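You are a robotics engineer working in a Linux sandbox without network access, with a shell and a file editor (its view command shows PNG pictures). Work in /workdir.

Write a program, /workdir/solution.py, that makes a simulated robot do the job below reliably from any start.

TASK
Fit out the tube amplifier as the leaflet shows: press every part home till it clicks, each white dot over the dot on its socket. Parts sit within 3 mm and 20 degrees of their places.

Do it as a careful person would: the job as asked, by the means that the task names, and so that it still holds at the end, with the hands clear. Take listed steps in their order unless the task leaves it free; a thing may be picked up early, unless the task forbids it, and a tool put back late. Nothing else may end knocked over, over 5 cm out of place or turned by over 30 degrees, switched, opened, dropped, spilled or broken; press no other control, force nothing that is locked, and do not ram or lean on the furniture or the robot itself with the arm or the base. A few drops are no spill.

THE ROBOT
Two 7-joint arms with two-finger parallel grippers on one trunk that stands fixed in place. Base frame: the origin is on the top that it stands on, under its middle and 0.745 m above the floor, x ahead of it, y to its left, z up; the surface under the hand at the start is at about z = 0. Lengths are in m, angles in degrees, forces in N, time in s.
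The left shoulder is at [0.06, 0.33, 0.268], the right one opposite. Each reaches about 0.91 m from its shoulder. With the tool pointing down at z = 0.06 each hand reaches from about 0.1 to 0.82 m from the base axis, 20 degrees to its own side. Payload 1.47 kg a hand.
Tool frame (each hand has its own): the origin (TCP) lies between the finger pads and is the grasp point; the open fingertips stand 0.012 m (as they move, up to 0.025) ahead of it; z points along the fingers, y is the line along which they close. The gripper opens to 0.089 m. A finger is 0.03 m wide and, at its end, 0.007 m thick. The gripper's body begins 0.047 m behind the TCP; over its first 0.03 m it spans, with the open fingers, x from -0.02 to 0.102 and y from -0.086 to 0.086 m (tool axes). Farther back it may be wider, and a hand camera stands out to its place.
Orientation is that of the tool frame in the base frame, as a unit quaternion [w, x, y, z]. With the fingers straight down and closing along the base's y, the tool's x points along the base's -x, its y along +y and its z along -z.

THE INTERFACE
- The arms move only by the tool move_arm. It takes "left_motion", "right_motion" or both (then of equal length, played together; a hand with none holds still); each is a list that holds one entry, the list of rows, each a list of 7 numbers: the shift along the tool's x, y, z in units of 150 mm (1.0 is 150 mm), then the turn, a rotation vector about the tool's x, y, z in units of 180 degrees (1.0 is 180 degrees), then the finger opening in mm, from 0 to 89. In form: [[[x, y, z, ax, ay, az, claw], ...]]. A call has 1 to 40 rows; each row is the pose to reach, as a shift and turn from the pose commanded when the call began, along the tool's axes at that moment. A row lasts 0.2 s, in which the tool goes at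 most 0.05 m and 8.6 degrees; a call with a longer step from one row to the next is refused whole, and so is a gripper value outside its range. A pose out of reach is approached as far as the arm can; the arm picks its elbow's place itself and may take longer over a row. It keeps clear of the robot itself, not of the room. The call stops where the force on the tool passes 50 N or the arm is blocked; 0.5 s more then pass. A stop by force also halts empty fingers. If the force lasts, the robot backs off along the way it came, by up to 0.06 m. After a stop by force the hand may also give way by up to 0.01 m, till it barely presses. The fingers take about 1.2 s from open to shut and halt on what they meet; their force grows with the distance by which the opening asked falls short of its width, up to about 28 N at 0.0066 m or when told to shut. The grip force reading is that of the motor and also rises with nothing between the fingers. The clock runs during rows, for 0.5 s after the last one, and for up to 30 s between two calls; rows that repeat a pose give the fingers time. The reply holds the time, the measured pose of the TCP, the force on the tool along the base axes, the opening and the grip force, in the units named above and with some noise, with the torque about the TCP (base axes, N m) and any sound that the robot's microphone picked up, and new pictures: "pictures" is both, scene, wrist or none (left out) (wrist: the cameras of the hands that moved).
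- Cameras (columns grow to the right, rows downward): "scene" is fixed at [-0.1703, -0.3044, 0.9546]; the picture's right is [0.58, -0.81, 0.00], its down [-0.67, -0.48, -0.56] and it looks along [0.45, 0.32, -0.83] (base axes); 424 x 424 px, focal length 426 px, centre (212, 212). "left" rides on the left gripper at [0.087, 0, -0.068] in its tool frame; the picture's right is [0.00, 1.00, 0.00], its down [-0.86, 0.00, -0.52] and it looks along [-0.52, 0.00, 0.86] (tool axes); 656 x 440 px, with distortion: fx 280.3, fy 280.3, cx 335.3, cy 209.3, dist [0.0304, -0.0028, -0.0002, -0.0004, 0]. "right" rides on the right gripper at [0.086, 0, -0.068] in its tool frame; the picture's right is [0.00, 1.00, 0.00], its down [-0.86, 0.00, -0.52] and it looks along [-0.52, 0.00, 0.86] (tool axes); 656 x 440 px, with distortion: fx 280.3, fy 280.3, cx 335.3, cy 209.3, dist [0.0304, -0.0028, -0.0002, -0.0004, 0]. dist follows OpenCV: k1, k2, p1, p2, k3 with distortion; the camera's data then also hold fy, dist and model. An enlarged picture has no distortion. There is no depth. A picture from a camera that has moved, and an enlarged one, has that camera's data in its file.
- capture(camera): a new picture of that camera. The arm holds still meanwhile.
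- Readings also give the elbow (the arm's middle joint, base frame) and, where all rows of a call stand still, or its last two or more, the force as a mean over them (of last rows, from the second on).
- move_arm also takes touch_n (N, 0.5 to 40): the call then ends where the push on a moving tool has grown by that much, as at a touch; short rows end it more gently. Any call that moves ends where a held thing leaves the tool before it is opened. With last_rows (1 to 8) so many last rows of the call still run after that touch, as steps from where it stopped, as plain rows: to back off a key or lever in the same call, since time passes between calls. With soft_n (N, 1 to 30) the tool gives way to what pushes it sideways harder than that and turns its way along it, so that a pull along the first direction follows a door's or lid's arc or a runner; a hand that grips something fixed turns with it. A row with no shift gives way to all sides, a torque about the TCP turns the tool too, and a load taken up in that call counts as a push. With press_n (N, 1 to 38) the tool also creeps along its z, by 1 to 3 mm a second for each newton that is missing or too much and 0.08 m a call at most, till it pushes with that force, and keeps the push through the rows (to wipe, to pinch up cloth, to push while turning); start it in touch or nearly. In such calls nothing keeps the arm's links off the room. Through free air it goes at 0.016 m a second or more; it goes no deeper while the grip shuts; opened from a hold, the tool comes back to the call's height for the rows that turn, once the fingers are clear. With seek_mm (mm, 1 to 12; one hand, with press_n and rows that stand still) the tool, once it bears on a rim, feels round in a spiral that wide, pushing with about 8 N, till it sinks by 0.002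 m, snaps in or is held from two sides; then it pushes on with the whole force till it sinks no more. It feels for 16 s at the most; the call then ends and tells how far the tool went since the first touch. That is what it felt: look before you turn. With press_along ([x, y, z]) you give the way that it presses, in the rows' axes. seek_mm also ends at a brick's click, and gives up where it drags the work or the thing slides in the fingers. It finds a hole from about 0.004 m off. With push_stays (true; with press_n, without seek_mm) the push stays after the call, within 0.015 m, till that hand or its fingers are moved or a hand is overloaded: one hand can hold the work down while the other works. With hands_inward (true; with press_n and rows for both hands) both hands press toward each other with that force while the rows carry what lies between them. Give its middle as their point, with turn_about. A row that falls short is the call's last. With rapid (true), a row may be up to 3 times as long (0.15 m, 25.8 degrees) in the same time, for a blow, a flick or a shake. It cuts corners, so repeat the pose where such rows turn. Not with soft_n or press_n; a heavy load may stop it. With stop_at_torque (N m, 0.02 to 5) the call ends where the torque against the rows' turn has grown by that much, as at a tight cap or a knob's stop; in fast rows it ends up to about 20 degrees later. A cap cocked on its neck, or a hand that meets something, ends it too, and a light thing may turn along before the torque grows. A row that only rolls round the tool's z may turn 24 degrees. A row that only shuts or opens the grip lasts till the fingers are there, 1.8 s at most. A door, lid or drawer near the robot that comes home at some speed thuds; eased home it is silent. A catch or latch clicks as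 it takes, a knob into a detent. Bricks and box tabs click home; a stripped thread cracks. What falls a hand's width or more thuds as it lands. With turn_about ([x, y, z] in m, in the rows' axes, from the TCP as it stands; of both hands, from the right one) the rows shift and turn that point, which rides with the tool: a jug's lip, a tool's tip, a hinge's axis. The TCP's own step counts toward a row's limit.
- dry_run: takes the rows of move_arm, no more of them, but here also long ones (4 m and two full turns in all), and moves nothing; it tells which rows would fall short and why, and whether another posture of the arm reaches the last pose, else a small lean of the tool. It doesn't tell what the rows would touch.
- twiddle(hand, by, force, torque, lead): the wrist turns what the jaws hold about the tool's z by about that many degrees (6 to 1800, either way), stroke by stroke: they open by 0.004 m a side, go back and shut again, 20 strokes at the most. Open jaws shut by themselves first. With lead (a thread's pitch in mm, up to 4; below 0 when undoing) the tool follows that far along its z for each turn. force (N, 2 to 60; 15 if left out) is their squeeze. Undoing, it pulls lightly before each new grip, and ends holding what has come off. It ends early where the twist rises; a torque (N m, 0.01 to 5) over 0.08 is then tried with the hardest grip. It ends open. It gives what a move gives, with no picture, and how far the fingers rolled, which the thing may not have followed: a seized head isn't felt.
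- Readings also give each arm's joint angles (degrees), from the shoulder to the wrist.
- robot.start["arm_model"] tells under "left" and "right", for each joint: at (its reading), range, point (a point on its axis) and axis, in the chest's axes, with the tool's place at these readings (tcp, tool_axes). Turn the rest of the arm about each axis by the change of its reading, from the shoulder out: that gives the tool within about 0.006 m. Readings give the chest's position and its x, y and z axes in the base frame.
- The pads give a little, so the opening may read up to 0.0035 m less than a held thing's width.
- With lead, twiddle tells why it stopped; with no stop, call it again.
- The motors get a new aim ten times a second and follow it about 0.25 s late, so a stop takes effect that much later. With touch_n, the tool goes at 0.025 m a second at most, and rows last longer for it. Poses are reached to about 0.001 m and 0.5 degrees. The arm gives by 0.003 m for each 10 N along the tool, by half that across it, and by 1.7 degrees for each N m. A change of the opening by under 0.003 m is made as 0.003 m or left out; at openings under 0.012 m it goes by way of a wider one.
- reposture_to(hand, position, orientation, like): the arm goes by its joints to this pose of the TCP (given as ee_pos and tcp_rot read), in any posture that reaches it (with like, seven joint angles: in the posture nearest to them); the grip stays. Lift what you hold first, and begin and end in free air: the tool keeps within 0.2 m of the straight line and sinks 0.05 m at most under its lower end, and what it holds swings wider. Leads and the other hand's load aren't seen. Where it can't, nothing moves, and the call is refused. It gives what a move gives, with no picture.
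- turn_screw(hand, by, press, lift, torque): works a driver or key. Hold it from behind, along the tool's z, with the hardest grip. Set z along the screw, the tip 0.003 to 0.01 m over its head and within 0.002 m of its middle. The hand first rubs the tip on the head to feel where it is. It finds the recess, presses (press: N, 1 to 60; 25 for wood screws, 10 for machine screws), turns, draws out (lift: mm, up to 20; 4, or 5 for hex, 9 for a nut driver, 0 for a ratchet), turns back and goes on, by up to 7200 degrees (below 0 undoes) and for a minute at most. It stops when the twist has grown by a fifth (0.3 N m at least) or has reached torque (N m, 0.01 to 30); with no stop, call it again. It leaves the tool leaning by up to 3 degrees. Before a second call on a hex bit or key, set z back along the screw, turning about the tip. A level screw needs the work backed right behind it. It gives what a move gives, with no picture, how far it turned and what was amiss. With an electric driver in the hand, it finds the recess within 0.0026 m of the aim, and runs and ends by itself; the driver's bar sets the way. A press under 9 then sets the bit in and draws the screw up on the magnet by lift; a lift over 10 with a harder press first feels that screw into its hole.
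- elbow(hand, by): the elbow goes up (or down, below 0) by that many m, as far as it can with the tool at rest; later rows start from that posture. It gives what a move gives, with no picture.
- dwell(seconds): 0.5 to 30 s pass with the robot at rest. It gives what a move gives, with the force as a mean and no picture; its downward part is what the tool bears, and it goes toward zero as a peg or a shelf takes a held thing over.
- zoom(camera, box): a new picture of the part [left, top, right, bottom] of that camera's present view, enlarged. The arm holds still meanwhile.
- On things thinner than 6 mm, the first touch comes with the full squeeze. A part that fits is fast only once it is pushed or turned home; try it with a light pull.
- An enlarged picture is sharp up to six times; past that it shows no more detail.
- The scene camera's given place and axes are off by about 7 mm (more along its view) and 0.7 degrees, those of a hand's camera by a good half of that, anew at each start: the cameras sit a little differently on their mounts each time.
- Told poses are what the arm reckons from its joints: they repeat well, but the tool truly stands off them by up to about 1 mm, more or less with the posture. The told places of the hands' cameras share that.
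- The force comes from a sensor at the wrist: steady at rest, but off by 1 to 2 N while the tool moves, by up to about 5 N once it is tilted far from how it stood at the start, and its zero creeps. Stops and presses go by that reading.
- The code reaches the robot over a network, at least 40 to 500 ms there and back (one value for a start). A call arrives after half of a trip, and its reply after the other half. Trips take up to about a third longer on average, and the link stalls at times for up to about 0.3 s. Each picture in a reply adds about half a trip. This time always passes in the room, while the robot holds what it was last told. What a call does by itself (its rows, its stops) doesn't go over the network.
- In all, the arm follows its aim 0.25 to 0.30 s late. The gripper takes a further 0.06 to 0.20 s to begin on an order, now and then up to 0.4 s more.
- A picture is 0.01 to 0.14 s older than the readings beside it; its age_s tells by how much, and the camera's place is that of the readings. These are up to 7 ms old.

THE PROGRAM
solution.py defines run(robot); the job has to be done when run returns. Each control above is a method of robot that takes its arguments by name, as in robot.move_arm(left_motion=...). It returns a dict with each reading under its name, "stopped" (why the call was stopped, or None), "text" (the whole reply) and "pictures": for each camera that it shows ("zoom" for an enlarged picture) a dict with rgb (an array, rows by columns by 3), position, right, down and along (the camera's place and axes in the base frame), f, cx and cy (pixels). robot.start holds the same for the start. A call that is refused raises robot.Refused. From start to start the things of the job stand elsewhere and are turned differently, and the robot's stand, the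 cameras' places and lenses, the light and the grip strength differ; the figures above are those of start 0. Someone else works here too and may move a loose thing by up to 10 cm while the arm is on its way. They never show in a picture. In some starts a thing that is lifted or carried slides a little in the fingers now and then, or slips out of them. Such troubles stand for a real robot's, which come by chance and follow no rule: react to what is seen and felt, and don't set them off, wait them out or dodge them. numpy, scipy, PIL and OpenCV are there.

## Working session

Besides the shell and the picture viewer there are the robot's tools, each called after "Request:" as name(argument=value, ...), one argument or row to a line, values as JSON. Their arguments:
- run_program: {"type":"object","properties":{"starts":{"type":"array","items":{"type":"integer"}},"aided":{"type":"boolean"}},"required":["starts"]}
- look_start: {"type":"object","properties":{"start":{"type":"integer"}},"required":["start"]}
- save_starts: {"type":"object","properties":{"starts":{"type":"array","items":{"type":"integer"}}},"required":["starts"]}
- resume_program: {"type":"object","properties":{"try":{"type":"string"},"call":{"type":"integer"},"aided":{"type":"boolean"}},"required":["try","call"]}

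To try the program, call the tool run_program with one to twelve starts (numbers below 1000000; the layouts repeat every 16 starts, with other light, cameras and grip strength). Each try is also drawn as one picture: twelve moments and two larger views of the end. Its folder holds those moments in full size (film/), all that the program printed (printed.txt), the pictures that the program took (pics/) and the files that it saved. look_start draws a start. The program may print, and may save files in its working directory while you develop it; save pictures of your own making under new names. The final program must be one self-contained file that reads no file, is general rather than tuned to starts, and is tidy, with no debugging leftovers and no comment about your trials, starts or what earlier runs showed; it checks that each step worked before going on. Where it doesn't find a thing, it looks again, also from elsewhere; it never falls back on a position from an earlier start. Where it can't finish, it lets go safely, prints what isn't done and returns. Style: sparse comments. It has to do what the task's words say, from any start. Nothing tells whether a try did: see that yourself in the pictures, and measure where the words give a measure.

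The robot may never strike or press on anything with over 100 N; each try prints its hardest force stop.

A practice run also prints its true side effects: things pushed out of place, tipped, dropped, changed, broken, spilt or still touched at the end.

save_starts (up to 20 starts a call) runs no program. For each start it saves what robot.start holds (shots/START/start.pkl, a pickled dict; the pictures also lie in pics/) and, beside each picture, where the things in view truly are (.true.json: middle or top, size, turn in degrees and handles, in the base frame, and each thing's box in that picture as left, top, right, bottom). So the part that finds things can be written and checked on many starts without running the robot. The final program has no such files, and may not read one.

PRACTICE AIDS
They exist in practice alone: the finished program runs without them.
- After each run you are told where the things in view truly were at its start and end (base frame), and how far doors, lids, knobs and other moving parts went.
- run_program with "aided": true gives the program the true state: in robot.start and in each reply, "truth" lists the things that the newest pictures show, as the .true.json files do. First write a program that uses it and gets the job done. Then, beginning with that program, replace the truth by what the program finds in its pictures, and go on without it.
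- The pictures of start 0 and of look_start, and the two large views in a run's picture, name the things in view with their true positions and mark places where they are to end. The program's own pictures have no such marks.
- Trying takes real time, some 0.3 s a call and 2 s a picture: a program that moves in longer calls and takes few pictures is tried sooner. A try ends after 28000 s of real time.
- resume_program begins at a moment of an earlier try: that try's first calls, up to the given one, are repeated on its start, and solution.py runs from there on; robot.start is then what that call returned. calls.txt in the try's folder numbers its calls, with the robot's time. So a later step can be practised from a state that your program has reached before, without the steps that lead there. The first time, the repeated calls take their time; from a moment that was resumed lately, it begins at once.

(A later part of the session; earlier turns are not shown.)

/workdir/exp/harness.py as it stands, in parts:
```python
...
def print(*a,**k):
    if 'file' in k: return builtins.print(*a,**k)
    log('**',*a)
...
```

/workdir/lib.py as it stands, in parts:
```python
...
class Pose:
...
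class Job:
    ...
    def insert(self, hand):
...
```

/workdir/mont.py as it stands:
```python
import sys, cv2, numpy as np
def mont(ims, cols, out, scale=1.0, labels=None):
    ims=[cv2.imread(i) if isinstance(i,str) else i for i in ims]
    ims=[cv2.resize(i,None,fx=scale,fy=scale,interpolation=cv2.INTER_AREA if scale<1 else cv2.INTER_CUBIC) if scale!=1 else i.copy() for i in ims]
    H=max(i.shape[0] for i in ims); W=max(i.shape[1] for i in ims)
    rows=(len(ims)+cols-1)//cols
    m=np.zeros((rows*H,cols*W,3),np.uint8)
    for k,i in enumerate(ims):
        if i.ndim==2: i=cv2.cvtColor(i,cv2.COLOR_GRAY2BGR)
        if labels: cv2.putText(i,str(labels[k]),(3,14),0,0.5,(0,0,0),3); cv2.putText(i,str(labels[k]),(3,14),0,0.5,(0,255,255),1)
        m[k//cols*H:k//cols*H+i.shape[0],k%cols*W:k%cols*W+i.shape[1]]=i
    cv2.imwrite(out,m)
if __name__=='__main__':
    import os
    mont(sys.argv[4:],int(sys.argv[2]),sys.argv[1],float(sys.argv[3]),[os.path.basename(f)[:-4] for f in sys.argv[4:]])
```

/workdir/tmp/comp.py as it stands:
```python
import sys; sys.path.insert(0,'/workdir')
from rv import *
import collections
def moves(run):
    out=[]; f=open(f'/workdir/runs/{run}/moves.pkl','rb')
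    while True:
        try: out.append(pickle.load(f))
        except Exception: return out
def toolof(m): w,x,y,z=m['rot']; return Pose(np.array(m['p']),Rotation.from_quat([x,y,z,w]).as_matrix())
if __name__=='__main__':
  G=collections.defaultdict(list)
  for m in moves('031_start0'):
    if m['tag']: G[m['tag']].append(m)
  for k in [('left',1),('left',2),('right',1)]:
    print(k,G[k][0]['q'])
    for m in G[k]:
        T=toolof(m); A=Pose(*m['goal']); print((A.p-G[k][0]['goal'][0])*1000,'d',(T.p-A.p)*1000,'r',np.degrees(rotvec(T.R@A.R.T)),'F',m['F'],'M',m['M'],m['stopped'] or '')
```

View /workdir/tmp/o2.png

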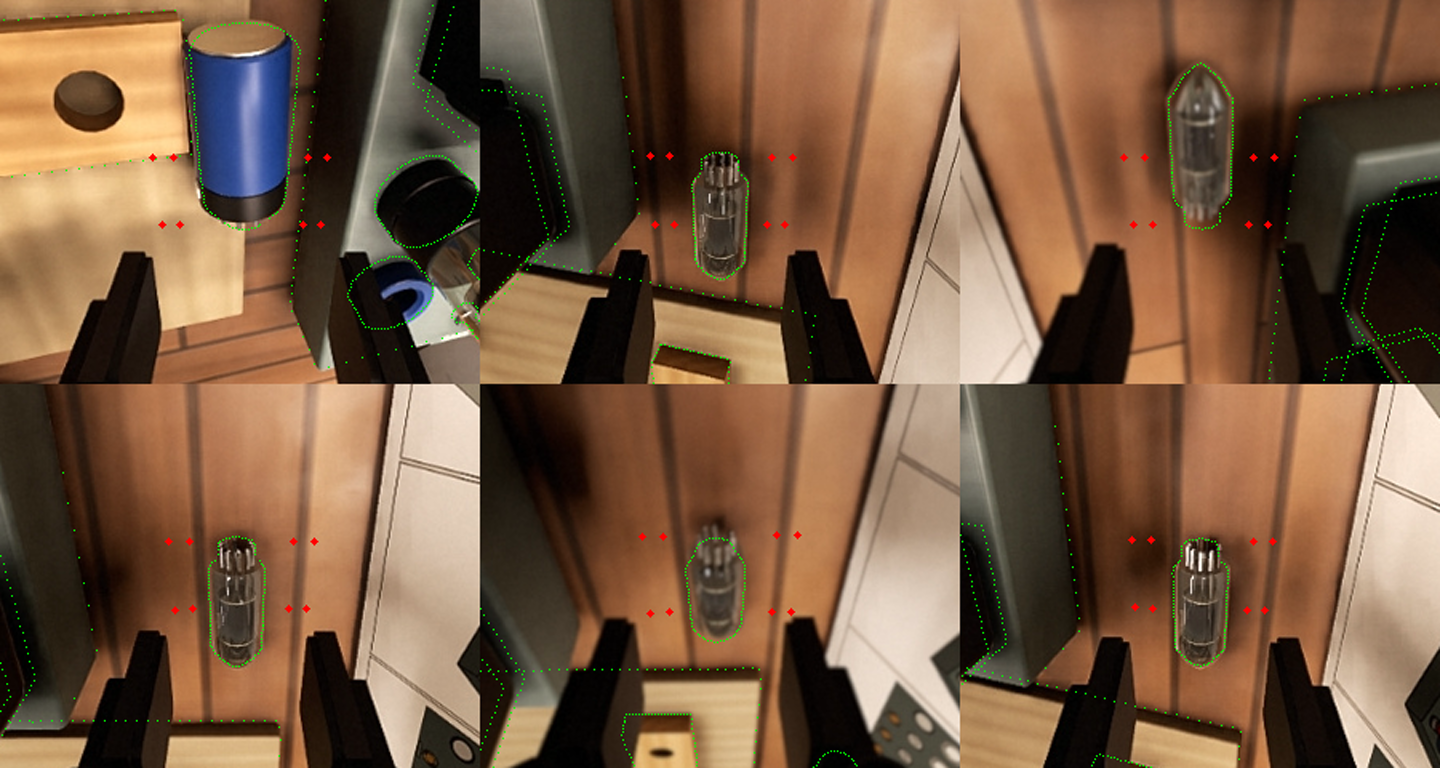

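```bash
cd /workdir; export OMP_NUM_THREADS=1; cat > tmp/met2.py <<'E'
import sys; sys.path.insert(0,'/workdir'); sys.path.insert(0,'/workdir/tmp')
from rv import *
from comp import moves,toolof
for run,ns in (('034_start135',(586,600,836,870,927,960,1009)),('034_start139',(674,690,723)),('034_start143',(1169,1185)),('034_start140',(252,)),('034_start130',(1019,)),('034_start137',(1082,))):
    M=moves(run)
    for n in ns:
        for m in [m for m in M if n-4<m['n']<=n][-3:]:
            T=toolof(m); print(run[-3:],m['n'],round(m['t'],1),T.p*1000,'short',(Pose(*m['goal']).p-T.p)*1000,'F',m['F'],'M',m['M'],(m['stopped'] or '')[:70], np.round(m['q']) if m['stopped'] else '')
        print()
E
python3 tmp/met2.py | cut -c1-250 | grep -v '^$' | awk '/as much|push|block/||1' | head -46
```

```text
135 584 1036.9 [248.  184.2  53.1] short [ 0.2 -0.6 -0.1] F [1.1, 2.7, -0.6] M [-0.15, 0.1, 0.02]  
135 585 1038.8 [247.7 183.9  50.1] short [-0.4 -2.3 -4.8] F [0.4, 1.6, -1.4] M [-0.04, 0.03, 0.01] stopped in row 5 (right hand): the force on the tool changed by as muc [69. 40.  2. 88. -0. 69. 70.]
135 586 1040.0 [247.4 184.3  50.7] short [ 0.4 -0.1  0.4] F [1.1, 4.6, -3.2] M [-0.11, 0.09, 0.04]  
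135 597 1067.3 [248.6 195.3 206.5] short [ 0.1 -0.2 -0.5] F [0.2, -0.3, -0.1] M [0.02, 0.04, -0.02]  
135 598 1069.2 [248.6 195.7  96.1] short [ 0.1 -0.6  0.3] F [0.0, -0.3, -0.3] M [0.03, 0.01, -0.01]  
135 600 1073.0 [246.2 185.2  56.8] short [-1.2 -2.  -5.7] F [0.0, 1.4, -0.4] M [-0.11, 0.04, -0.03] stopped in row 11 (left hand): the force on the tool changed by as muc [ 30. -29.   0. 177.  30.  32.   4.]
135 834 1537.1 [ 390.2 -105.8   39.4] short [ 0.2 -0.  -0.1] F [0.4, -0.1, 0.2] M [0.0, 0.01, -0.06]  
135 835 1539.0 [ 390.5 -105.7   37. ] short [-2.1  0.1 -5.5] F [1.0, -0.4, 0.5] M [0.02, 0.08, -0.05] stopped in row 4 (right hand): the force on the tool changed by as muc [ 30.  15.   0. 132.  12.  46. -69.]
135 836 1540.1 [ 390.5 -105.6   38. ] short [ 0.3 -0.1 -0. ] F [0.4, 0.0, 0.2] M [-0.01, 0.02, -0.06]  
135 867 1615.9 [392.1 -96.  198.1] short [-0.3 -0.4  0.6] F [0.5, -0.3, 0.2] M [0.04, 0.04, -0.05]  
135 868 1617.9 [391.9 -96.7  83.5] short [-0.1  0.3  0.1] F [0.5, 0.0, 0.3] M [0.0, 0.04, -0.04]  
135 870 1621.4 [389.1 -99.2  52. ] short [ -2.8  -1.1 -13.4] F [0.8, -0.3, 0.8] M [0.0, 0.06, -0.03] stopped in row 9 (right hand): the force on the tool changed by as muc [ 37.   9.  -4. 138.   8.  39. -64.]
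135 924 1744.9 [404.3 -89.9 192.9] short [0.1 1.  0.2] F [0.7, -0.2, -0.1] M [0.01, 0.07, -0.03]  
135 925 1746.9 [404.7 -89.5  83.8] short [-0.3  0.6 -0.1] F [0.6, -0.2, -0.1] M [0.0, 0.06, -0.03]  
135 927 1751.0 [406.5 -86.3  38.4] short [-2.1  0.5 -1.3] F [1.2, 0.2, 0.3] M [-0.07, 0.07, -0.01] stopped in row 11 (right hand): the force on the tool changed by as mu [ 37.  11.  -2. 141.  11.  27. -65.]
135 957 1813.4 [403.2 -94.  193.8] short [ 0.3 -0.2  0.4] F [0.0, -0.3, 0.2] M [0.03, 0.0, -0.01]  
135 958 1815.4 [403.3 -94.4  85.4] short [0.2 0.2 0.2] F [0.0, -0.5, 0.2] M [0.06, 0.01, 0.0]  
135 960 1818.9 [403.9 -89.4  53.5] short [ -0.2   3.  -14.7] F [0.2, -0.6, 1.1] M [0.04, 0.08, 0.01] stopped in row 9 (left hand): the force on the tool changed by as much [ 50.  31.   3. 103.  -8.  53. -34.]
135 1006 1929.4 [404.3 -77.5 194.1] short [-0.6  0.7 -0.2] F [1.2, -0.2, -0.1] M [0.0, 0.16, -0.05]  
135 1007 1931.4 [403.9 -77.8  84.8] short [-0.2  1.  -0.3] F [1.2, 0.0, -0.1] M [-0.02, 0.16, -0.04]  
135 1009 1934.6 [405.  -79.   53.1] short [ -0.6  -0.7 -17.7] F [1.4, 0.1, 0.4] M [-0.02, 0.19, -0.07] stopped in row 9 (right hand): the force on the tool changed by as muc [ 37.  13.   2. 132. -11.  41. 136.]
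139 671 972.3 [ 325.1 -254.4  204.6] short [-0.1  0.1  0.6] F [-0.9, 1.0, 0.8] M [-0.12, -0.11, -0.02]  
139 672 974.0 [ 324.6 -254.8   97.2] short [0.4 0.5 0.2] F [-0.8, 1.2, 1.1] M [-0.16, -0.07, -0.02]  
139 674 977.1 [ 335.2 -261.6   56.5] short [-1.9 -1.6 -4.1] F [-1.0, 1.1, 0.9] M [-0.14, -0.11, -0.01] stopped in row 11 (right hand): the force on the tool changed by as mu [ 15. -18.   2. 171. -32.  23.  -6.]
139 687 1000.7 [ 315.4 -258.3  205.7] short [ 0.4  0.4 -0.3] F [-1.1, -0.2, -0.5] M [0.02, -0.19, 0.02]  
139 688 1002.4 [ 316.1 -258.    96. ] short [-0.3  0.1 -0.1] F [-1.0, 0.0, -0.7] M [-0.04, -0.17, -0.01]  
139 690 1005.5 [ 328.  -262.6   58.6] short [ 0.2  1.  -9. ] F [-1.1, -0.2, -0.5] M [0.01, -0.18, 0.01] stopped in row 11 (left hand): the force on the tool changed by as muc [ 66.  39.   2.  95. -18.  35. -39.]
139 720 1062.0 [ 316.4 -256.1  205.2] short [ 0.5 -0.2 -0.1] F [-1.2, 0.1, -0.7] M [-0.03, -0.2, 0.0]  
139 721 1063.6 [ 317.2 -256.3   94.7] short [-0.3 -0.   0.5] F [-1.1, 0.1, -0.9] M [-0.03, -0.19, 0.01]  
139 723 1066.7 [ 327.  -262.5   60.9] short [  0.3   0.1 -10.6] F [-1.2, 0.0, -0.7] M [0.0, -0.2, 0.01] stopped in row 11 (left hand): the force on the tool changed by as muc [ 70.  39.  -2.  95. -14.  36. 138.]
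143 1166 1756.1 [ 204.9 -257.7  207.4] short [-0.2 -0.  -0.3] F [0.2, 0.2, 1.1] M [0.03, -0.02, -0.01]  
143 1167 1758.0 [ 205.  -258.1   84.8] short [-0.3  0.4 -0.2] F [0.3, 0.2, 1.2] M [0.03, 0.01, -0.01]  
143 1169 1760.2 [ 201.3 -263.    71.9] short [-10.7 -10.4 -29.5] F [0.0, -0.9, 1.8] M [0.12, -0.03, 0.01] stopped in row 5 (right hand): the force on the tool changed by as muc [ 34. -24.   0. 168.  -7.  62.  18.]
143 1182 1783.0 [ 208.1 -253.7  209.9] short [-0.1  0.  -0.4] F [0.4, 0.2, 1.3] M [0.05, -0.01, -0.02]  
143 1183 1784.9 [ 208.2 -253.6   82. ] short [-0.2 -0.1 -0.2] F [0.3, 0.2, 1.5] M [0.06, -0.03, -0.02]  
143 1185 1786.6 [ 206.6 -255.8   77.7] short [-15.  -15.9 -36.1] F [0.3, 0.1, 1.6] M [0.07, -0.03, -0.02] stopped in row 3 (right hand): the force on the tool changed by as muc [  37.  -18.   -2.  162.   -8.   66. -160.]
140 249 444.0 [231.9 270.2 194.9] short [0.5 0.4 0.1] F [-0.3, 0.4, 0.0] M [-0.06, -0.06, 0.0]  
140 250 445.9 [232.1 271.1  96.7] short [ 0.3 -0.5  0.2] F [-0.1, 0.5, 0.0] M [-0.09, -0.01, 0.02]  
140 252 449.6 [225.7 270.2  60. ] short [-1.6  0.4 -9.4] F [-0.9, 0.4, 1.0] M [-0.09, -0.05, 0.0] stopped in row 10 (left hand): the force on the tool changed by as muc [  16.  -36.   -1.  177.    5.   49. -164.]
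130 1016 1522.6 [ 291.1 -236.6  201.8] short [0.  0.1 0.2] F [0.1, 0.2, -0.4] M [-0.01, 0.05, 0.0]  
130 1017 1524.4 [ 291.2 -236.3   96.3] short [-0.1 -0.2  0.3] F [0.3, 0.2, -0.4] M [-0.02, 0.07, 0.01]  
130 1019 1527.3 [ 282.7 -236.1   66.7] short [ -4.4   0.8 -14.7] F [0.1, -0.7, 0.1] M [0.05, 0.04, 0.01] stopped in row 9 (left hand): the force on the tool changed by as much [  60.   44.    4.   79.   12.   66. -102.]
137 1079 1594.0 [191.7 -13.5 191.9] short [ 0.4 -0.6  0.5] F [-0.4, -0.1, 0.5] M [0.01, -0.07, -0.02]  
137 1080 1595.7 [192.4 -14.1  82.1] short [-0.3  0.   0.8] F [-0.6, 0.0, 0.0] M [0.0, -0.11, -0.01]  
137 1082 1598.1 [191.7 -13.9  59.4] short [  0.3  -0.4 -23.5] F [-1.4, -1.7, 0.4] M [-0.01, -0.09, -0.01] stopped in row 7 (right hand): the force on the tool changed by as muc [ 66.  -5.   2. 155.   0.  30. -71.]
```

```bash
cd /workdir; export OMP_NUM_THREADS=1; ls runs/034_start135 runs/034_start135/film; grep -n -E '^ *(870|869|868)\b' runs/034_start135/calls.txt | cut -c1-600; for r in 030 033; do echo $r $(cat runs/${r}_*/log.txt | grep -c 'fingers met') of $(cat runs/${r}_*/log.txt | grep -c '] take'); done; python3 tmp/met.py '034_start139' 139:674 139:690 139:707 139:723 >/dev/null; sed -n '/^\[66[0-9] /,/^\[745 /p' runs/034_start139/log.txt | cut -c1-150
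```

```text
runs/034_start135:
calls.txt
film
film.png
log.txt
moves.pkl
moves.txt
pics
printed.txt
solution.py
views.pkl

runs/034_start135/film:
00_0s.png
01_49s.png
02_137s.png
03_224s.png
04_438s.png
05_668s.png
06_916s.png
07_1130s.png
08_1543s.png
09_1898s.png
10_2465s.png
11_2704s.png
868:868 1617.9 s move_arm
869:869 1618.3 s capture
870:870 1621.4 s move_arm
030 7 of 286
033 11 of 265
[661 957s] fetch small tube
[669 969s]     recheck [(np.float64(0.83), 319, np.float64(1.7)), (np.float64(0.97), 549, np.float64(0.9)), (np.float64(0.79), 18, np.float64(4.1))]
[669 969s] take right [ 329. -281.   23.] 
[674 977s] ** Setback: the fingers met something beside the small tube
[675 979s] fetch small tube
[684 995s]     recheck [(np.float64(0.9), 142, np.float64(2.1)), (np.float64(0.98), 395, np.float64(2.5)), (np.float64(0.0), 0, np.float64(0.0))]
[684 995s] take left [ 326. -280.   21.] 
[690 1006s] ** Setback: the fingers met something beside the small tube
[691 1008s] fetch small tube
[700 1022s]     recheck [(np.float64(0.82), 336, np.float64(2.2)), (np.float64(0.96), 551, np.float64(2.4)), (np.float64(0.53), 14, np.float64(1.2))]
[700 1022s] take right [ 329. -281.   23.] 
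[707 1034s] ** Setback: the fingers met something beside the small tube
[708 1036s] fetch small tube
[717 1055s]     recheck [(np.float64(0.9), 142, np.float64(2.6)), (np.float64(0.99), 397, np.float64(2.4)), (np.float64(0.0), 0, np.float64(0.0))]
[717 1055s] take left [ 326. -280.   20.] 
[723 1067s] ** Setback: the fingers met something beside the small tube
[724 1069s] fetch small tube
[733 1083s]     recheck [(np.float64(0.87), 134, np.float64(1.0)), (np.float64(0.96), 401, np.float64(1.7)), (np.float64(0.0), 0, np.float64(0.0))]
[733 1083s] take right [ 329. -280.   21.] 
[739 1094s]     grip right shift cost 4.1 lean 3 w 20.8 open 31 F [-0.5  0.5  0.9]
[739 1094s]     before true-est [-0.6  0.7 -0.2] tilt 90 93 yaw 149.0 -32
[740 1096s]     width 20.5 force [-0.6  0.7  1.1]
[741 1098s] set_down right
[748 1110s] fetch small tube
[756 1120s] take right [ 300. -140.   22.] 
[762 1130s]     grip right waist cost 0.3 lean 4 w 20.8 open 37 F [-0.5  0.7  1.1]
[762 1130s]     before true-est [ 0.1  1.2 -1.3] tilt 90 93 yaw 150.0 -31
[763 1132s]     width 20.1 force [-0.6  0.7  1.1]
[764 1134s] pass_over right
[769 1141s]     refind [ 2.1 -0.   0.4  2.1 -0.1  1.1] 0.92 24
[771 1146s]     grip left crown cost 0.0 lean 45 w 20.8 open 37 F [-1.1  2.2 -2. ]
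[771 1146s]     before true-est [-1.  -0.2 -3.2] tilt 44 45 yaw -69.0 0
[772 1147s]     width 20.5 force [-0.8  4.5 -2. ]
[782 1161s]     refind [ 0.1 -0.3  2.4 -0.1 -0.   2.4] 0.69 87
[782 1161s]     held foot [-0.1 -0.3 58.5] tilt [-0.1  0.3] 0.69
[782 1161s]     held true-est [ 0.1  0.1 -0.4] tilt 45 45 yaw -165.0 -87
[782 1161s] insert left
[788 1174s]     recheck [(np.float64(0.98), 604, np.float64(1.9))]
[791 1177s]     seat left (-0.055, -0.04) try 1 tool x -98 chassis 2 lean 0.3
[791 1177s]     hover true-est [0.4 0.6 0.6] tilt 0 0 yaw -172.0 -98
[802 1188s]     heard: snap
[802 1188s]     bear 54.7:-0 52.9:0 51.2:-0 48.8:1 48.7:5 48.7:7/2 48.5:12 48.5:15 47.6:15/3
[803 1189s]     pushed small tube None clicks 1 F [-0.8  0.5 -0.3] off base [ 0.4 -0.5] tool [ 0.5 -0.4] z -0.9
[803 1189s]     home true-est [ 0.8 -0.2  0. ] tilt 0 0 yaw -173.0 2
[805 1192s] fetch shield
[813 1203s]     recheck [(np.float64(0.98), 514, np.float64(1.3)), (np.float64(0.96), 341, np.float64(1.6)), (np.float64(0.83), 47, np.float64(5.5))]
[813 1203s] take left [335. -65.  24.] 
[819 1214s]     grip left waist cost 0.6 lean 9 w 28.0 open 44 F [-1.8  0.5 -0.6]
[819 1214s]     before true-est [ 0.3 -1.   0.1] tilt 89 87 yaw -6.0 171
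[820 1215s]     width 27.7 force [-1.9  0.5 -0.5]
[821 1217s] pass_over left
[827 1226s]     refind [-1.3  0.1 -0.7 -1.7 -0.8  1.6] 0.63 69
[829 1230s]     grip right crown cost 0.0 lean 45 w 28.0 open 44 F [-1.  -1.2  1.1]
[829 1230s]     before true-est [-1.  -1.4  0.4] tilt 48 45 yaw 68.0 -180
[830 1231s]     width 27.7 force [-0.4 -2.7  1.2]
[840 1246s]     refind [ 0.2 -0.7 -1.3 -0.1  0.2 -1.3] 0.7 141
[840 1246s]     held foot [ 0.3 -0.7 63.5] tilt [-0.4  0.8] 0.7
[840 1246s]     held true-est [-0.5 -1.  -0.9] tilt 46 46 yaw 159.0 -100
[840 1246s] insert right
[846 1259s]     recheck [(np.float64(0.95), 530, np.float64(2.9))]
[849 1262s]     seat right (0.055, -0.04) try 1 tool x 132 chassis 2 lean 0.9
[849 1262s]     hover true-est [-0.6 -0.1 -0.3] tilt 0 0 yaw -153.0 -48
[854 1270s]     bear 56.4:-0 55.4:2 55.2:4
[866 1280s]     bear 56.4:0 55.1:1 52.8:0 50.8:0 48.6:0 47.2:0 46.5:3 46.5:5 46.4:8
[867 1281s]     pushed shield None clicks 0 F [-0.8  1.1  2.1] off base [-1.1  0. ] tool [ 0.7 -0.8] z 1.0
[867 1281s]     home true-est [-1.7 -0.8  0.5] tilt 0 0 yaw -153.0 2
[869 1284s] fetch shield
[877 1294s]     recheck [(np.float64(0.91), 10, np.float64(1.9)), (np.float64(0.98), 394, np.float64(1.4)), (np.float64(0.0), 0, np.float64(0.0))]
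[877 1294s] take right [ 285. -221.   25.] 
[883 1305s]     grip right waist cost 0.2 lean 1 w 28.0 open 44 F [-1.1  0.3  1.2]
[883 1305s]     before true-est [-0.4  0.5 -0.5] tilt 90 91 yaw 176.0 -4
[884 1306s]     width 27.4 force [-1.3  0.3  1.3]
[885 1308s] pass_over right
[891 1319s]     refind [ 1.8 -0.2  0.   1.8  0.  -0.5] 0.66 74
[893 1323s]     grip left crown cost 0.0 lean 45 w 28.0 open 44 F [-1.5  2.5 -1.8]
[893 1323s]     before true-est [ 0.  -0.6 -1.6] tilt 44 45 yaw -36.0 0
[894 1324s]     width 27.7 force [-1.4  2.4 -2. ]
[904 1338s]     refind [ 0.3 -0.1  2.1  0.1 -0.2  2.1] 0.83 171
[904 1338s]     held foot [-0.  -0.1 67.4] tilt [-0.1 -0.1] 0.83
[904 1338s]     held true-est [-0.5  3.8 -0.1] tilt 41 45 yaw -142.0 -89
[904 1338s] insert left
[910 1352s]     recheck [(np.float64(0.98), 509, np.float64(1.7))]
[913 1355s]     seat left (-0.055, -0.04) try 1 tool x -98 chassis 2 lean 0.2
[913 1355s]     hover true-est [0.1 5.  4.3] tilt 6 0 yaw -143.0 -98
[915 1358s]     pushed shield FAIL clicks 0 F [-1.4  0.7 -0.8] off base [0.  0.8] tool [-1. -0.] z 57.8
[915 1358s]     home true-est [ 0.   4.7 62.5] tilt 2 0 yaw -143.0 2
[915 1358s] ** Setback: the shield meets something over its socket
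[924 1373s]     refind [-4.   0.6 -2.6 -0.6 -0.1 -2.5] 0.72 147
[924 1373s]     held foot [-4.   0.5 64.8] tilt [ 2.9 -0.7] 0.72
[924 1373s]     held true-est [-1.5  4.3  0.1] tilt 42 43 yaw -118.0 -74
[924 1373s] insert left
[933 1388s]     seat left (0, -0.04) try 1 tool x -118 chassis 2 lean 3.0
[933 1388s]     hover true-est [1.6 3.8 2.6] tilt 1 0 yaw -163.0 -118
[934 1391s]     heard: pop
[935 1392s]     pushed shield FAIL clicks 0 F [-1.   0.8 -1. ] off base [0.3 0.1] tool [ 2.4 -0.9] z 52.0
[935 1392s]     home true-est [ 2.   3.  54.5] tilt 1 0 yaw -163.0 2
[935 1392s] ** Setback: the shield meets something over its socket
[936 1394s] set_down left
[943 1406s] mend
[943 1406s] thumb ('small tube', (0, -0.04))
[954 1419s]     heard: snap
[954 1419s]     bear 53.3:0 50.9:-0 49.1:-0 48.2:0 48.1:4~1.0 48.1:7
[956 1421s]     home true-est [ 1. -0.  0.] tilt 0 0 yaw 125.0 2
[956 1421s] fetch shield
[962 1430s]     recheck [(np.float64(0.98), 512, np.float64(0.9)), (np.float64(0.97), 269, np.float64(1.7)), (np.float64(0.75), 75, np.float64(2.4))]
[962 1430s] take left [ 296. -115.   44.] 
[966 1435s] ** Setback: the shield has moved
[967 1437s] fetch shield
[975 1450s]     recheck [(np.float64(0.9), 223, np.float64(2.5)), (np.float64(0.98), 253, np.float64(1.6)), (np.float64(0.67), 2, np.float64(0.0))]
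[975 1450s] take right [ 227. -176.   28.] 
[981 1461s]     grip right waist cost 0.3 lean 7 w 28.0 open 44 F [-1.2  0.2  0.8]
[981 1461s]     before true-est [-0.3  0.8 -1.2] tilt 90 92 yaw -167.0 10
[982 1462s]     width 28.1 force [-1.3  0.2  0.9]
[983 1464s] pass_over right
[988 1473s]     refind [-0.5 -1.4  9.6  0.1 -0.8 18.5] 0.75 68
[988 1473s] ** Setback: the shield sits askew in the fingers
[988 1473s] pass_over right
[993 1480s]     refind [-0.9  0.3  0.4 -1.  -0.5  0.1] 0.6 59
[995 1484s]     grip left crown cost 0.0 lean 45 w 28.0 open 44 F [-1.   2.2 -2.5]
[995 1484s]     before true-est [-1.  -0.6  0.4] tilt 47 45 yaw -31.0 10
[996 1486s]     width 28.1 force [-0.7  2.7 -2.5]
[1006 1499s]     refind [-1.3  0.5  1.6 -0.4 -0.2  1.6] 0.72 152
[1006 1499s]     held foot [-1.7  0.5 65.9] tilt [ 0.7 -0.7] 0.72
[1006 1499s]     held true-est [0.4 1.  0.1] tilt 44 44 yaw -136.0 -81
[1006 1499s] insert left
[1012 1513s]     recheck [(np.float64(0.97), 507, np.float64(2.8))]
[1015 1515s]     seat left (-0.055, -0.04) try 2 tool x -125 chassis 2 lean 1.0
[1015 1515s]     hover true-est [0.4 0.2 1.1] tilt 1 0 yaw -167.0 -118
[1025 1528s]     bear 56.7:-0 55.1:0 52.9:-0 51.0:-0 48.9:0 46.7:0 45.6:3~1.1 45.5:6
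[1026 1529s]     pushed shield None clicks 0 F [-1.1  1.3  0.2] off base [ 0.3 -1.3] tool [ 0.9 -1. ] z 0.1
[1026 1529s]     home true-est [ 0.8 -0.2  0.5] tilt 0 0 yaw -167.0 2
[1028 1532s] fetch shield
[1034 1542s]     recheck [(np.float64(0.84), 315, np.float64(1.7)), (np.float64(0.98), 387, np.float64(0.3)), (np.float64(0.8), 34, np.float64(1.4))]
[1034 1542s] take right [ 301. -124.   44.] 
[1040 1552s]     grip right crown cost 0.0 lean 15 w 28.0 open 44 F [-0.9  0.8  0.8]
[1040 1552s]     before true-est [ 2.   6.5 -2.5] tilt 0 15 yaw -165.0 -14
[1041 1553s]     width 27.7 force [-0.7  1.   1.4]
[1052 1571s]     refind [13.5 -1.8 -0.2 -0.4 -0.1  1.3] 0.51 98
[1052 1571s]     held foot [13.9 -1.8 64.9] tilt [-12.3   1.4] 0.51
[1052 1571s]     held true-est [1.  0.3 0.9] tilt 59 57 yaw -152.0 29
[1052 1571s] insert right
[1052 1571s] pass_over right
[1058 1580s]     refind [ 0.  -0.1 -0.5 -0.3 -0.  -0.4] 0.3 44
[1060 1585s]     grip left waist cost 0.2 lean 45 w 28.0 open 44 F [-1.4  2.  -2.4]
[1060 1585s]     before true-est [ 1.  -1.4 -0.6] tilt 44 45 yaw 143.0 -79
[1061 1586s]     width 27.7 force [ 0.3  2.1 -2. ]
[1063 1589s] pass_over left
[1069 1598s]     refind [-1.6  0.1 -0.  -1.6 -0.4  1.7] 0.59 53
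[1071 1602s]     grip right crown cost 0.0 lean 45 w 28.0 open 44 F [-1.4 -1.2  0.5]
[1071 1602s]     before true-est [ 0.  -1.4 -0.6] tilt 44 45 yaw 144.0 -79
[1072 1604s]     width 27.7 force [-1.2 -1.9  0.6]
[1082 1617s]     refind [ 0.5  0.6 -0.4  0.1  0.  -0.4] 0.75 146
[1082 1617s]     held foot [-0.3  0.6 64.8] tilt [-0.2 -0.5] 0.75
[1082 1617s]     held true-est [-0.4  0.2 -0.3] tilt 45 45 yaw -158.0 1
[1082 1617s] insert right
[1091 1634s]     seat right (0, -0.04) try 2 tool x 87 chassis 2 lean 0.5
[1091 1634s]     hover true-est [-0.3  0.3  2.3] tilt 0 0 yaw -138.0 12
[1098 1643s]     bear 57.1:-0 54.9:-0 53.6:1 53.3:4 52.9:6
[1109 1653s]     bear 57.1:-0 55.2:-0 53.3:0 50.9:0 49.6:0 47.7:0 45.7:0 44.3:2 44.2:6
[1110 1654s]     pushed shield None clicks 0 F [-1.5  2.7  1.1] off base [-0.6 -1. ] tool [-1.  -0.5] z -1.2
[1110 1654s]     home true-est [-1.3 -1.1  0.5] tilt 1 0 yaw -138.0 2
[1112 1657s] thumb ('shield', (0, -0.04))
[1126 1671s]     heard: snap
[1126 1671s]     bear 50.6:0 48.6:0 47.2:1 47.1:4 47.0:7 46.9:9 46.8:12 46.4:16 45.5:17
[1128 1673s]     home true-est [-1.3 -0.1 -0.5] tilt 0 0 yaw -137.0 2
[1128 1673s] thumb ('shield', (0.055, -0.04))
[1141 1687s]     heard: snap
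[1141 1687s]     bear 50.6:0 48.5:0 47.2:1 47.1:4 46.8:7 46.7:9 46.6:12 46.5:15 45.6:16
[1143 1690s]     home true-est [-1.2 -0.1 -0.5] tilt 0 0 yaw -153.0 2
[1143 1690s] thumb ('shield', (-0.055, -0.04))
[1161 1713s]     heard: snap
[1161 1713s]     bear 50.3:0 49.3:0 46.9:0 46.4:4~1.7 46.2:7 46.3:9 46.1:12 45.9:16~1.2 45.9:20 45.6:23~1.8 45.4:26~1.6 45.0:27/2
[1163 1715s]     home true-est [-1.3 -0.  -0.5] tilt 0 0 yaw -168.0 2
[1163 1715s] fetch knob
[1171 1727s]     recheck [(np.float64(0.98), 457, np.float64(2.2)), (np.float64(0.94), 271, np.float64(2.0)), (np.float64(0.83), 104, np.float64(2.6))
[1171 1727s] take left [164. -87.  19.] 
[1177 1737s]     grip left crown cost 0.0 lean 0 w 24.6 open 41 F [-1.   0.2 -1. ]
[1177 1737s]     before true-est [-0.1 -0.9  0.5] tilt 0 0 yaw -102.0 176
[1178 1739s]     width 24.7 force [-1.1  0.3 -0.9]
[1179 1740s] insert left
[1188 1755s]     seat left (-0.055, -0.082) try 1 tool x -83 chassis 2 lean 0.1
[1188 1755s]     hover true-est [ 0.2 -0.8  0.6] tilt 0 0 yaw -137.0 142
[1193 1760s]     bear 59.5:-0 57.7:0 57.5:5
[1206 1772s]     heard: snap
[1206 1772s]     bear 59.5:0 58.1:1 57.9:4 55.3:1/5 52.0:1/3 49.9:0 49.3:4~1.2 49.2:6 49.1:10 49.0:14~1.0 47.9:15~1.4
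[1207 1773s]     pushed knob None clicks 1 F [-0.8 -0.5 -0.3] off base [ 0.5 -0.1] tool [ 0.2 -0.4] z -0.6
[1207 1773s]     home true-est [ 0.5 -0.3  0. ] tilt 0 0 yaw -137.0 2
[1209 1776s] fetch knob
[1219 1791s] take left [ 171. -176.   19.] 
[1226 1802s]     grip left crown cost 0.0 lean 0 w 24.6 open 41 F [-1.3  0.2 -1. ]
[1226 1802s]     before true-est [1.2 0.7 0.5] tilt 0 0 yaw 37.0 71
[1227 1803s]     width 23.9 force [-1.1  0.1 -1. ]
[1228 1805s] insert left
[1239 1826s]     seat left (0.055, -0.082) try 1 tool x -93 chassis 2 lean 0.0
[1239 1826s]     hover true-est [-0.3  1.1  2.1] tilt 0 0 yaw 156.0 -168
[1245 1832s]     bear 59.8:-0 57.5:-0 56.4:2 56.1:5
[1251 1838s]     bear 59.2:0 57.9:1 57.1:2/2 57.1:5~1.0
[1267 1852s]     heard: snap
[1267 1852s]     bear 59.1:0 58.0:0 56.3:2 53.6:1/3 51.5:0 49.2:0 48.1:0 47.4:4~1.2 47.4:7 47.3:11 47.3:14 47.3:18 47.2:21 46.3:22
[1268 1853s]     pushed knob None clicks 1 F [-1.   0.4 -0.3] off base [ 0.9 -1.2] tool [ 1.2 -0.9] z -2.2
[1268 1853s]     home true-est [ 1.  -0.2  0. ] tilt 0 0 yaw 156.0 2
[1270 1855s] fetch knob
[1280 1868s] take left [ 195. -305.   19.] 
[1281 1870s]    REFUSED reposture_to it found no way there; nothing moved [0.19527446412581914, -0.3052526337429114, 0.19200892762259] [78. 38.  0. 69
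[1282 1871s]    REFUSED reposture_to it found no way there; nothing moved [0.19527446412581914, -0.3052526337429114, 0.24200892762259002] [78. 38.  0.
[1283 1874s]    REFUSED reposture_to it found no way there; nothing moved [0.19527446412581914, -0.3052526337429114, 0.19200892762259] [78. 38.  0. 69
[1284 1875s]    REFUSED reposture_to it found no way there; nothing moved [0.19527446412581914, -0.3052526337429114, 0.24200892762259002] [78. 38.  0.
[1286 1877s]    REFUSED reposture_to it found no way there; nothing moved [0.19527446412581914, -0.3052526337429114, 0.30200892762258996] [78. 42.  0.
[1287 1878s]    REFUSED reposture_to it found no way there; nothing moved [0.19527446412581914, -0.3052526337429114, 0.19200892762259] [78. 38.  0. 69
[1288 1879s]    REFUSED reposture_to it found no way there; nothing moved [0.19527446412581914, -0.3052526337429114, 0.24200892762259002] [78. 38.  0.
[1289 1880s]    REFUSED reposture_to it found no way there; nothing moved [0.19527446412581914, -0.3052526337429114, 0.30200892762258996] [78. 42.  0.
[1289 1880s]     travel left [300.  57. 302.] goal [ 195. -305.   93.] [ 0. -0. -1.] q [ 59. -23.  -9. 127.  -3.  76. -29.]
[1289 1880s] ** Setback: the left hand has no clear way to its goal
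[1289 1880s] fetch knob
[1298 1896s]     recheck [(np.float64(0.81), 94, np.float64(2.5)), (np.float64(0.91), 366, np.float64(2.7)), (np.float64(0.0), 0, np.float64(0.0))]
[1298 1896s] take right [ 197. -306.   19.] 
[1305 1908s]     grip right shift cost 4.4 lean 30 w 24.6 open 41 F [-0.7 -0.3  0.4]
[1305 1908s]     before true-est [-12.9 329.7  38.5] tilt 0 0 yaw -137.0 28
[1306 1910s]     width 23.9 force [-0.7 -0.3  0.6]
[1307 1912s] set_down right
[1314 1924s] fetch knob
[1322 1934s] take right [ 301. -239.   19.] 
[1328 1944s]     grip right crown cost 0.0 lean 0 w 24.6 open 41 F [-1.2  0.9  1. ]
[1328 1944s]     before true-est [ -7.4 267.1  38.5] tilt 0 0 yaw 156.0 -12
[1329 1945s]     width 23.9 force [-1.2  0.9  1.1]
[1330 1947s] insert right
[1339 1961s]     seat right (0, -0.082) try 1 tool x -78 chassis 2 lean 0.1
[1339 1961s]     hover true-est [ 52.8   2.  -30.9] tilt 0 0 yaw 156.0 -18
[1344 1967s]     bear 58.9:-0 58.7:3 58.3:5
[1348 1971s]     bear 59.5:0 59.4:5
[1353 1975s]     bear 59.5:0 58.9:2 58.3:5
[1367 1987s]     heard: snap
[1367 1987s]     bear 60.1:0 58.2:2 58.1:4 54.8:1/3 51.2:0 49.4:1 49.3:5/2 49.3:8 49.2:12 49.1:14 49.1:16 48.4:18
[1368 1988s]     pushed knob None clicks 1 F [-0.6  1.2  1. ] off base [-0.7  0.1] tool [-0.2  0.7] z -0.1
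[1368 1988s]     home true-est [53.6  2.1  0. ] tilt 0 0 yaw 156.0 2
[1370 1991s] fetch pilot jewel
[1378 2003s]     recheck [(np.float64(0.94), 98, np.float64(1.6)), (np.float64(0.32), 37, np.float64(3.1)), (np.float64(0.95), 794, np.float64(2.0))]
[1378 2003s] take left [212. 531.  19.] 
[1384 2013s]     grip left crown cost 0.0 lean 0 w 19.0 open 35 F [-1.4  0.2 -0.6]
[1385 2015s]     width 17.5 force [-1.3  0.2 -0.5]
[1386 2016s] insert left
[1395 2031s]     seat left (0.11, -0.085) try 1 tool x 67 chassis 2 lean 0.0
[1412 2048s]     heard: snap
[1412 2048s]     bear 58.0:0 56.1:-0 55.4:3 55.2:4/2 51.8:1/4~1.2 49.4:2 49.3:7/2~1.3 49.3:9~1.2 49.2:13~1.1 49.2:16~1.1 49.1:19~1.1 49.1:22~1.2 48.1:
[1413 2048s]     pushed pilot jewel None clicks 1 F [-0.4  0.2  0.6] off base [1.4 0. ] tool [0.6 1.3] z -3.1
```

View /workdir/tmp/o.png

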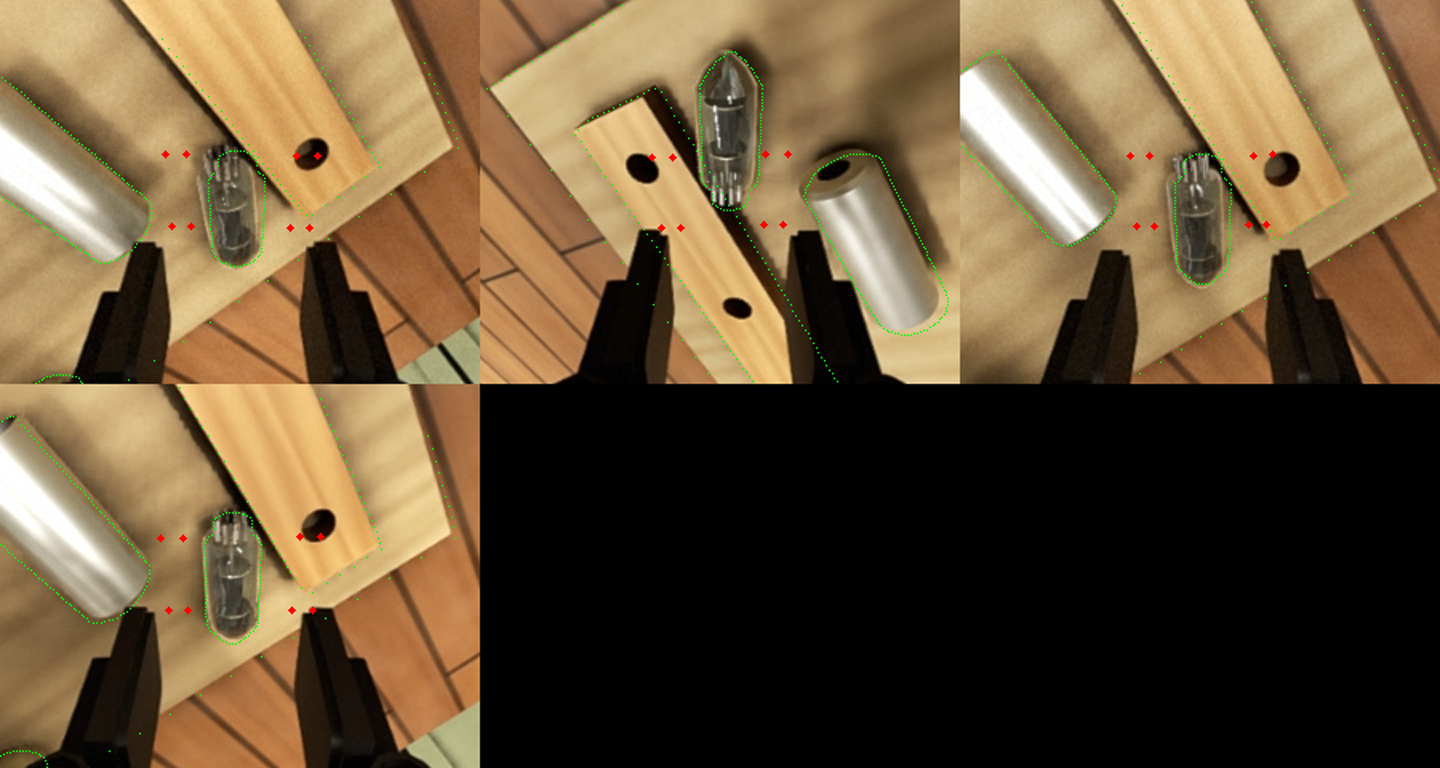

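```bash
cd /workdir; cat exp/res.py
```

```text
def resumed(robot,run,call,cls=None):
    """a Job in the state that the run had at its last picture up to that call"""
    global SPY
    import sys; sys.path.insert(0,'/workdir'); import vw
    n=int(run.split('start')[-1]); s=pickle.load(open(f'/workdir/shots/{n}/start.pkl','rb')); now=robot.start
    SPY=Spy(robot); SPY.start=s; J=SPY.job=(cls or Job)(SPY); V=[v for v in vw.views('/workdir/runs/'+run) if v['n']<=call]; r=V[-1]
    for h,(tool,w,held) in zip(J.hands,r['hands']):
        if 'left_ee_pos' in now: h.read(now)
        else: h.read(SPY.dwell(seconds=.5))
        h.aim=h.tool; h.asked=0 if held else h.width; v=[v for v in V if v['hand']==h.name][-1]; h.trim=Pose(*v['told']).inverse()@Pose(*v['pose'])
        if held: h.held=Thing([KINDS[held[0]-8]],Pose(*held[1])); h.grip=Grip(0,CROWN,Pose(),h.width,h.width+.016)
    J.bench.fixtures=[Thing([CHASSIS,TUBE_BOARD,SMALL_BOARD,LEAFLET][k],Pose(*P)) for k,P in r['fixtures']]; J.bench.loose=[Thing([KINDS[l-8]],Pose(*P)) for l,P in r['loose']]
    for s,d in zip(J.bench.seats,r['done']): s.done=d
    return J
def zoomed(hand,point,size,name):
    v=hand.capture(); u=v.project(point); box=[int(u[0]-size*1.5),int(u[1]-size),int(u[0]+size*1.5),int(u[1]+size)]
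    r=SPY.zoom(camera=hand.name,box=box); p=r['pictures']['zoom']; cv2.imwrite(name+'.png',p['rgb'][...,::-1]); pickle.dump(p,open(name+'.pkl','wb'))
```

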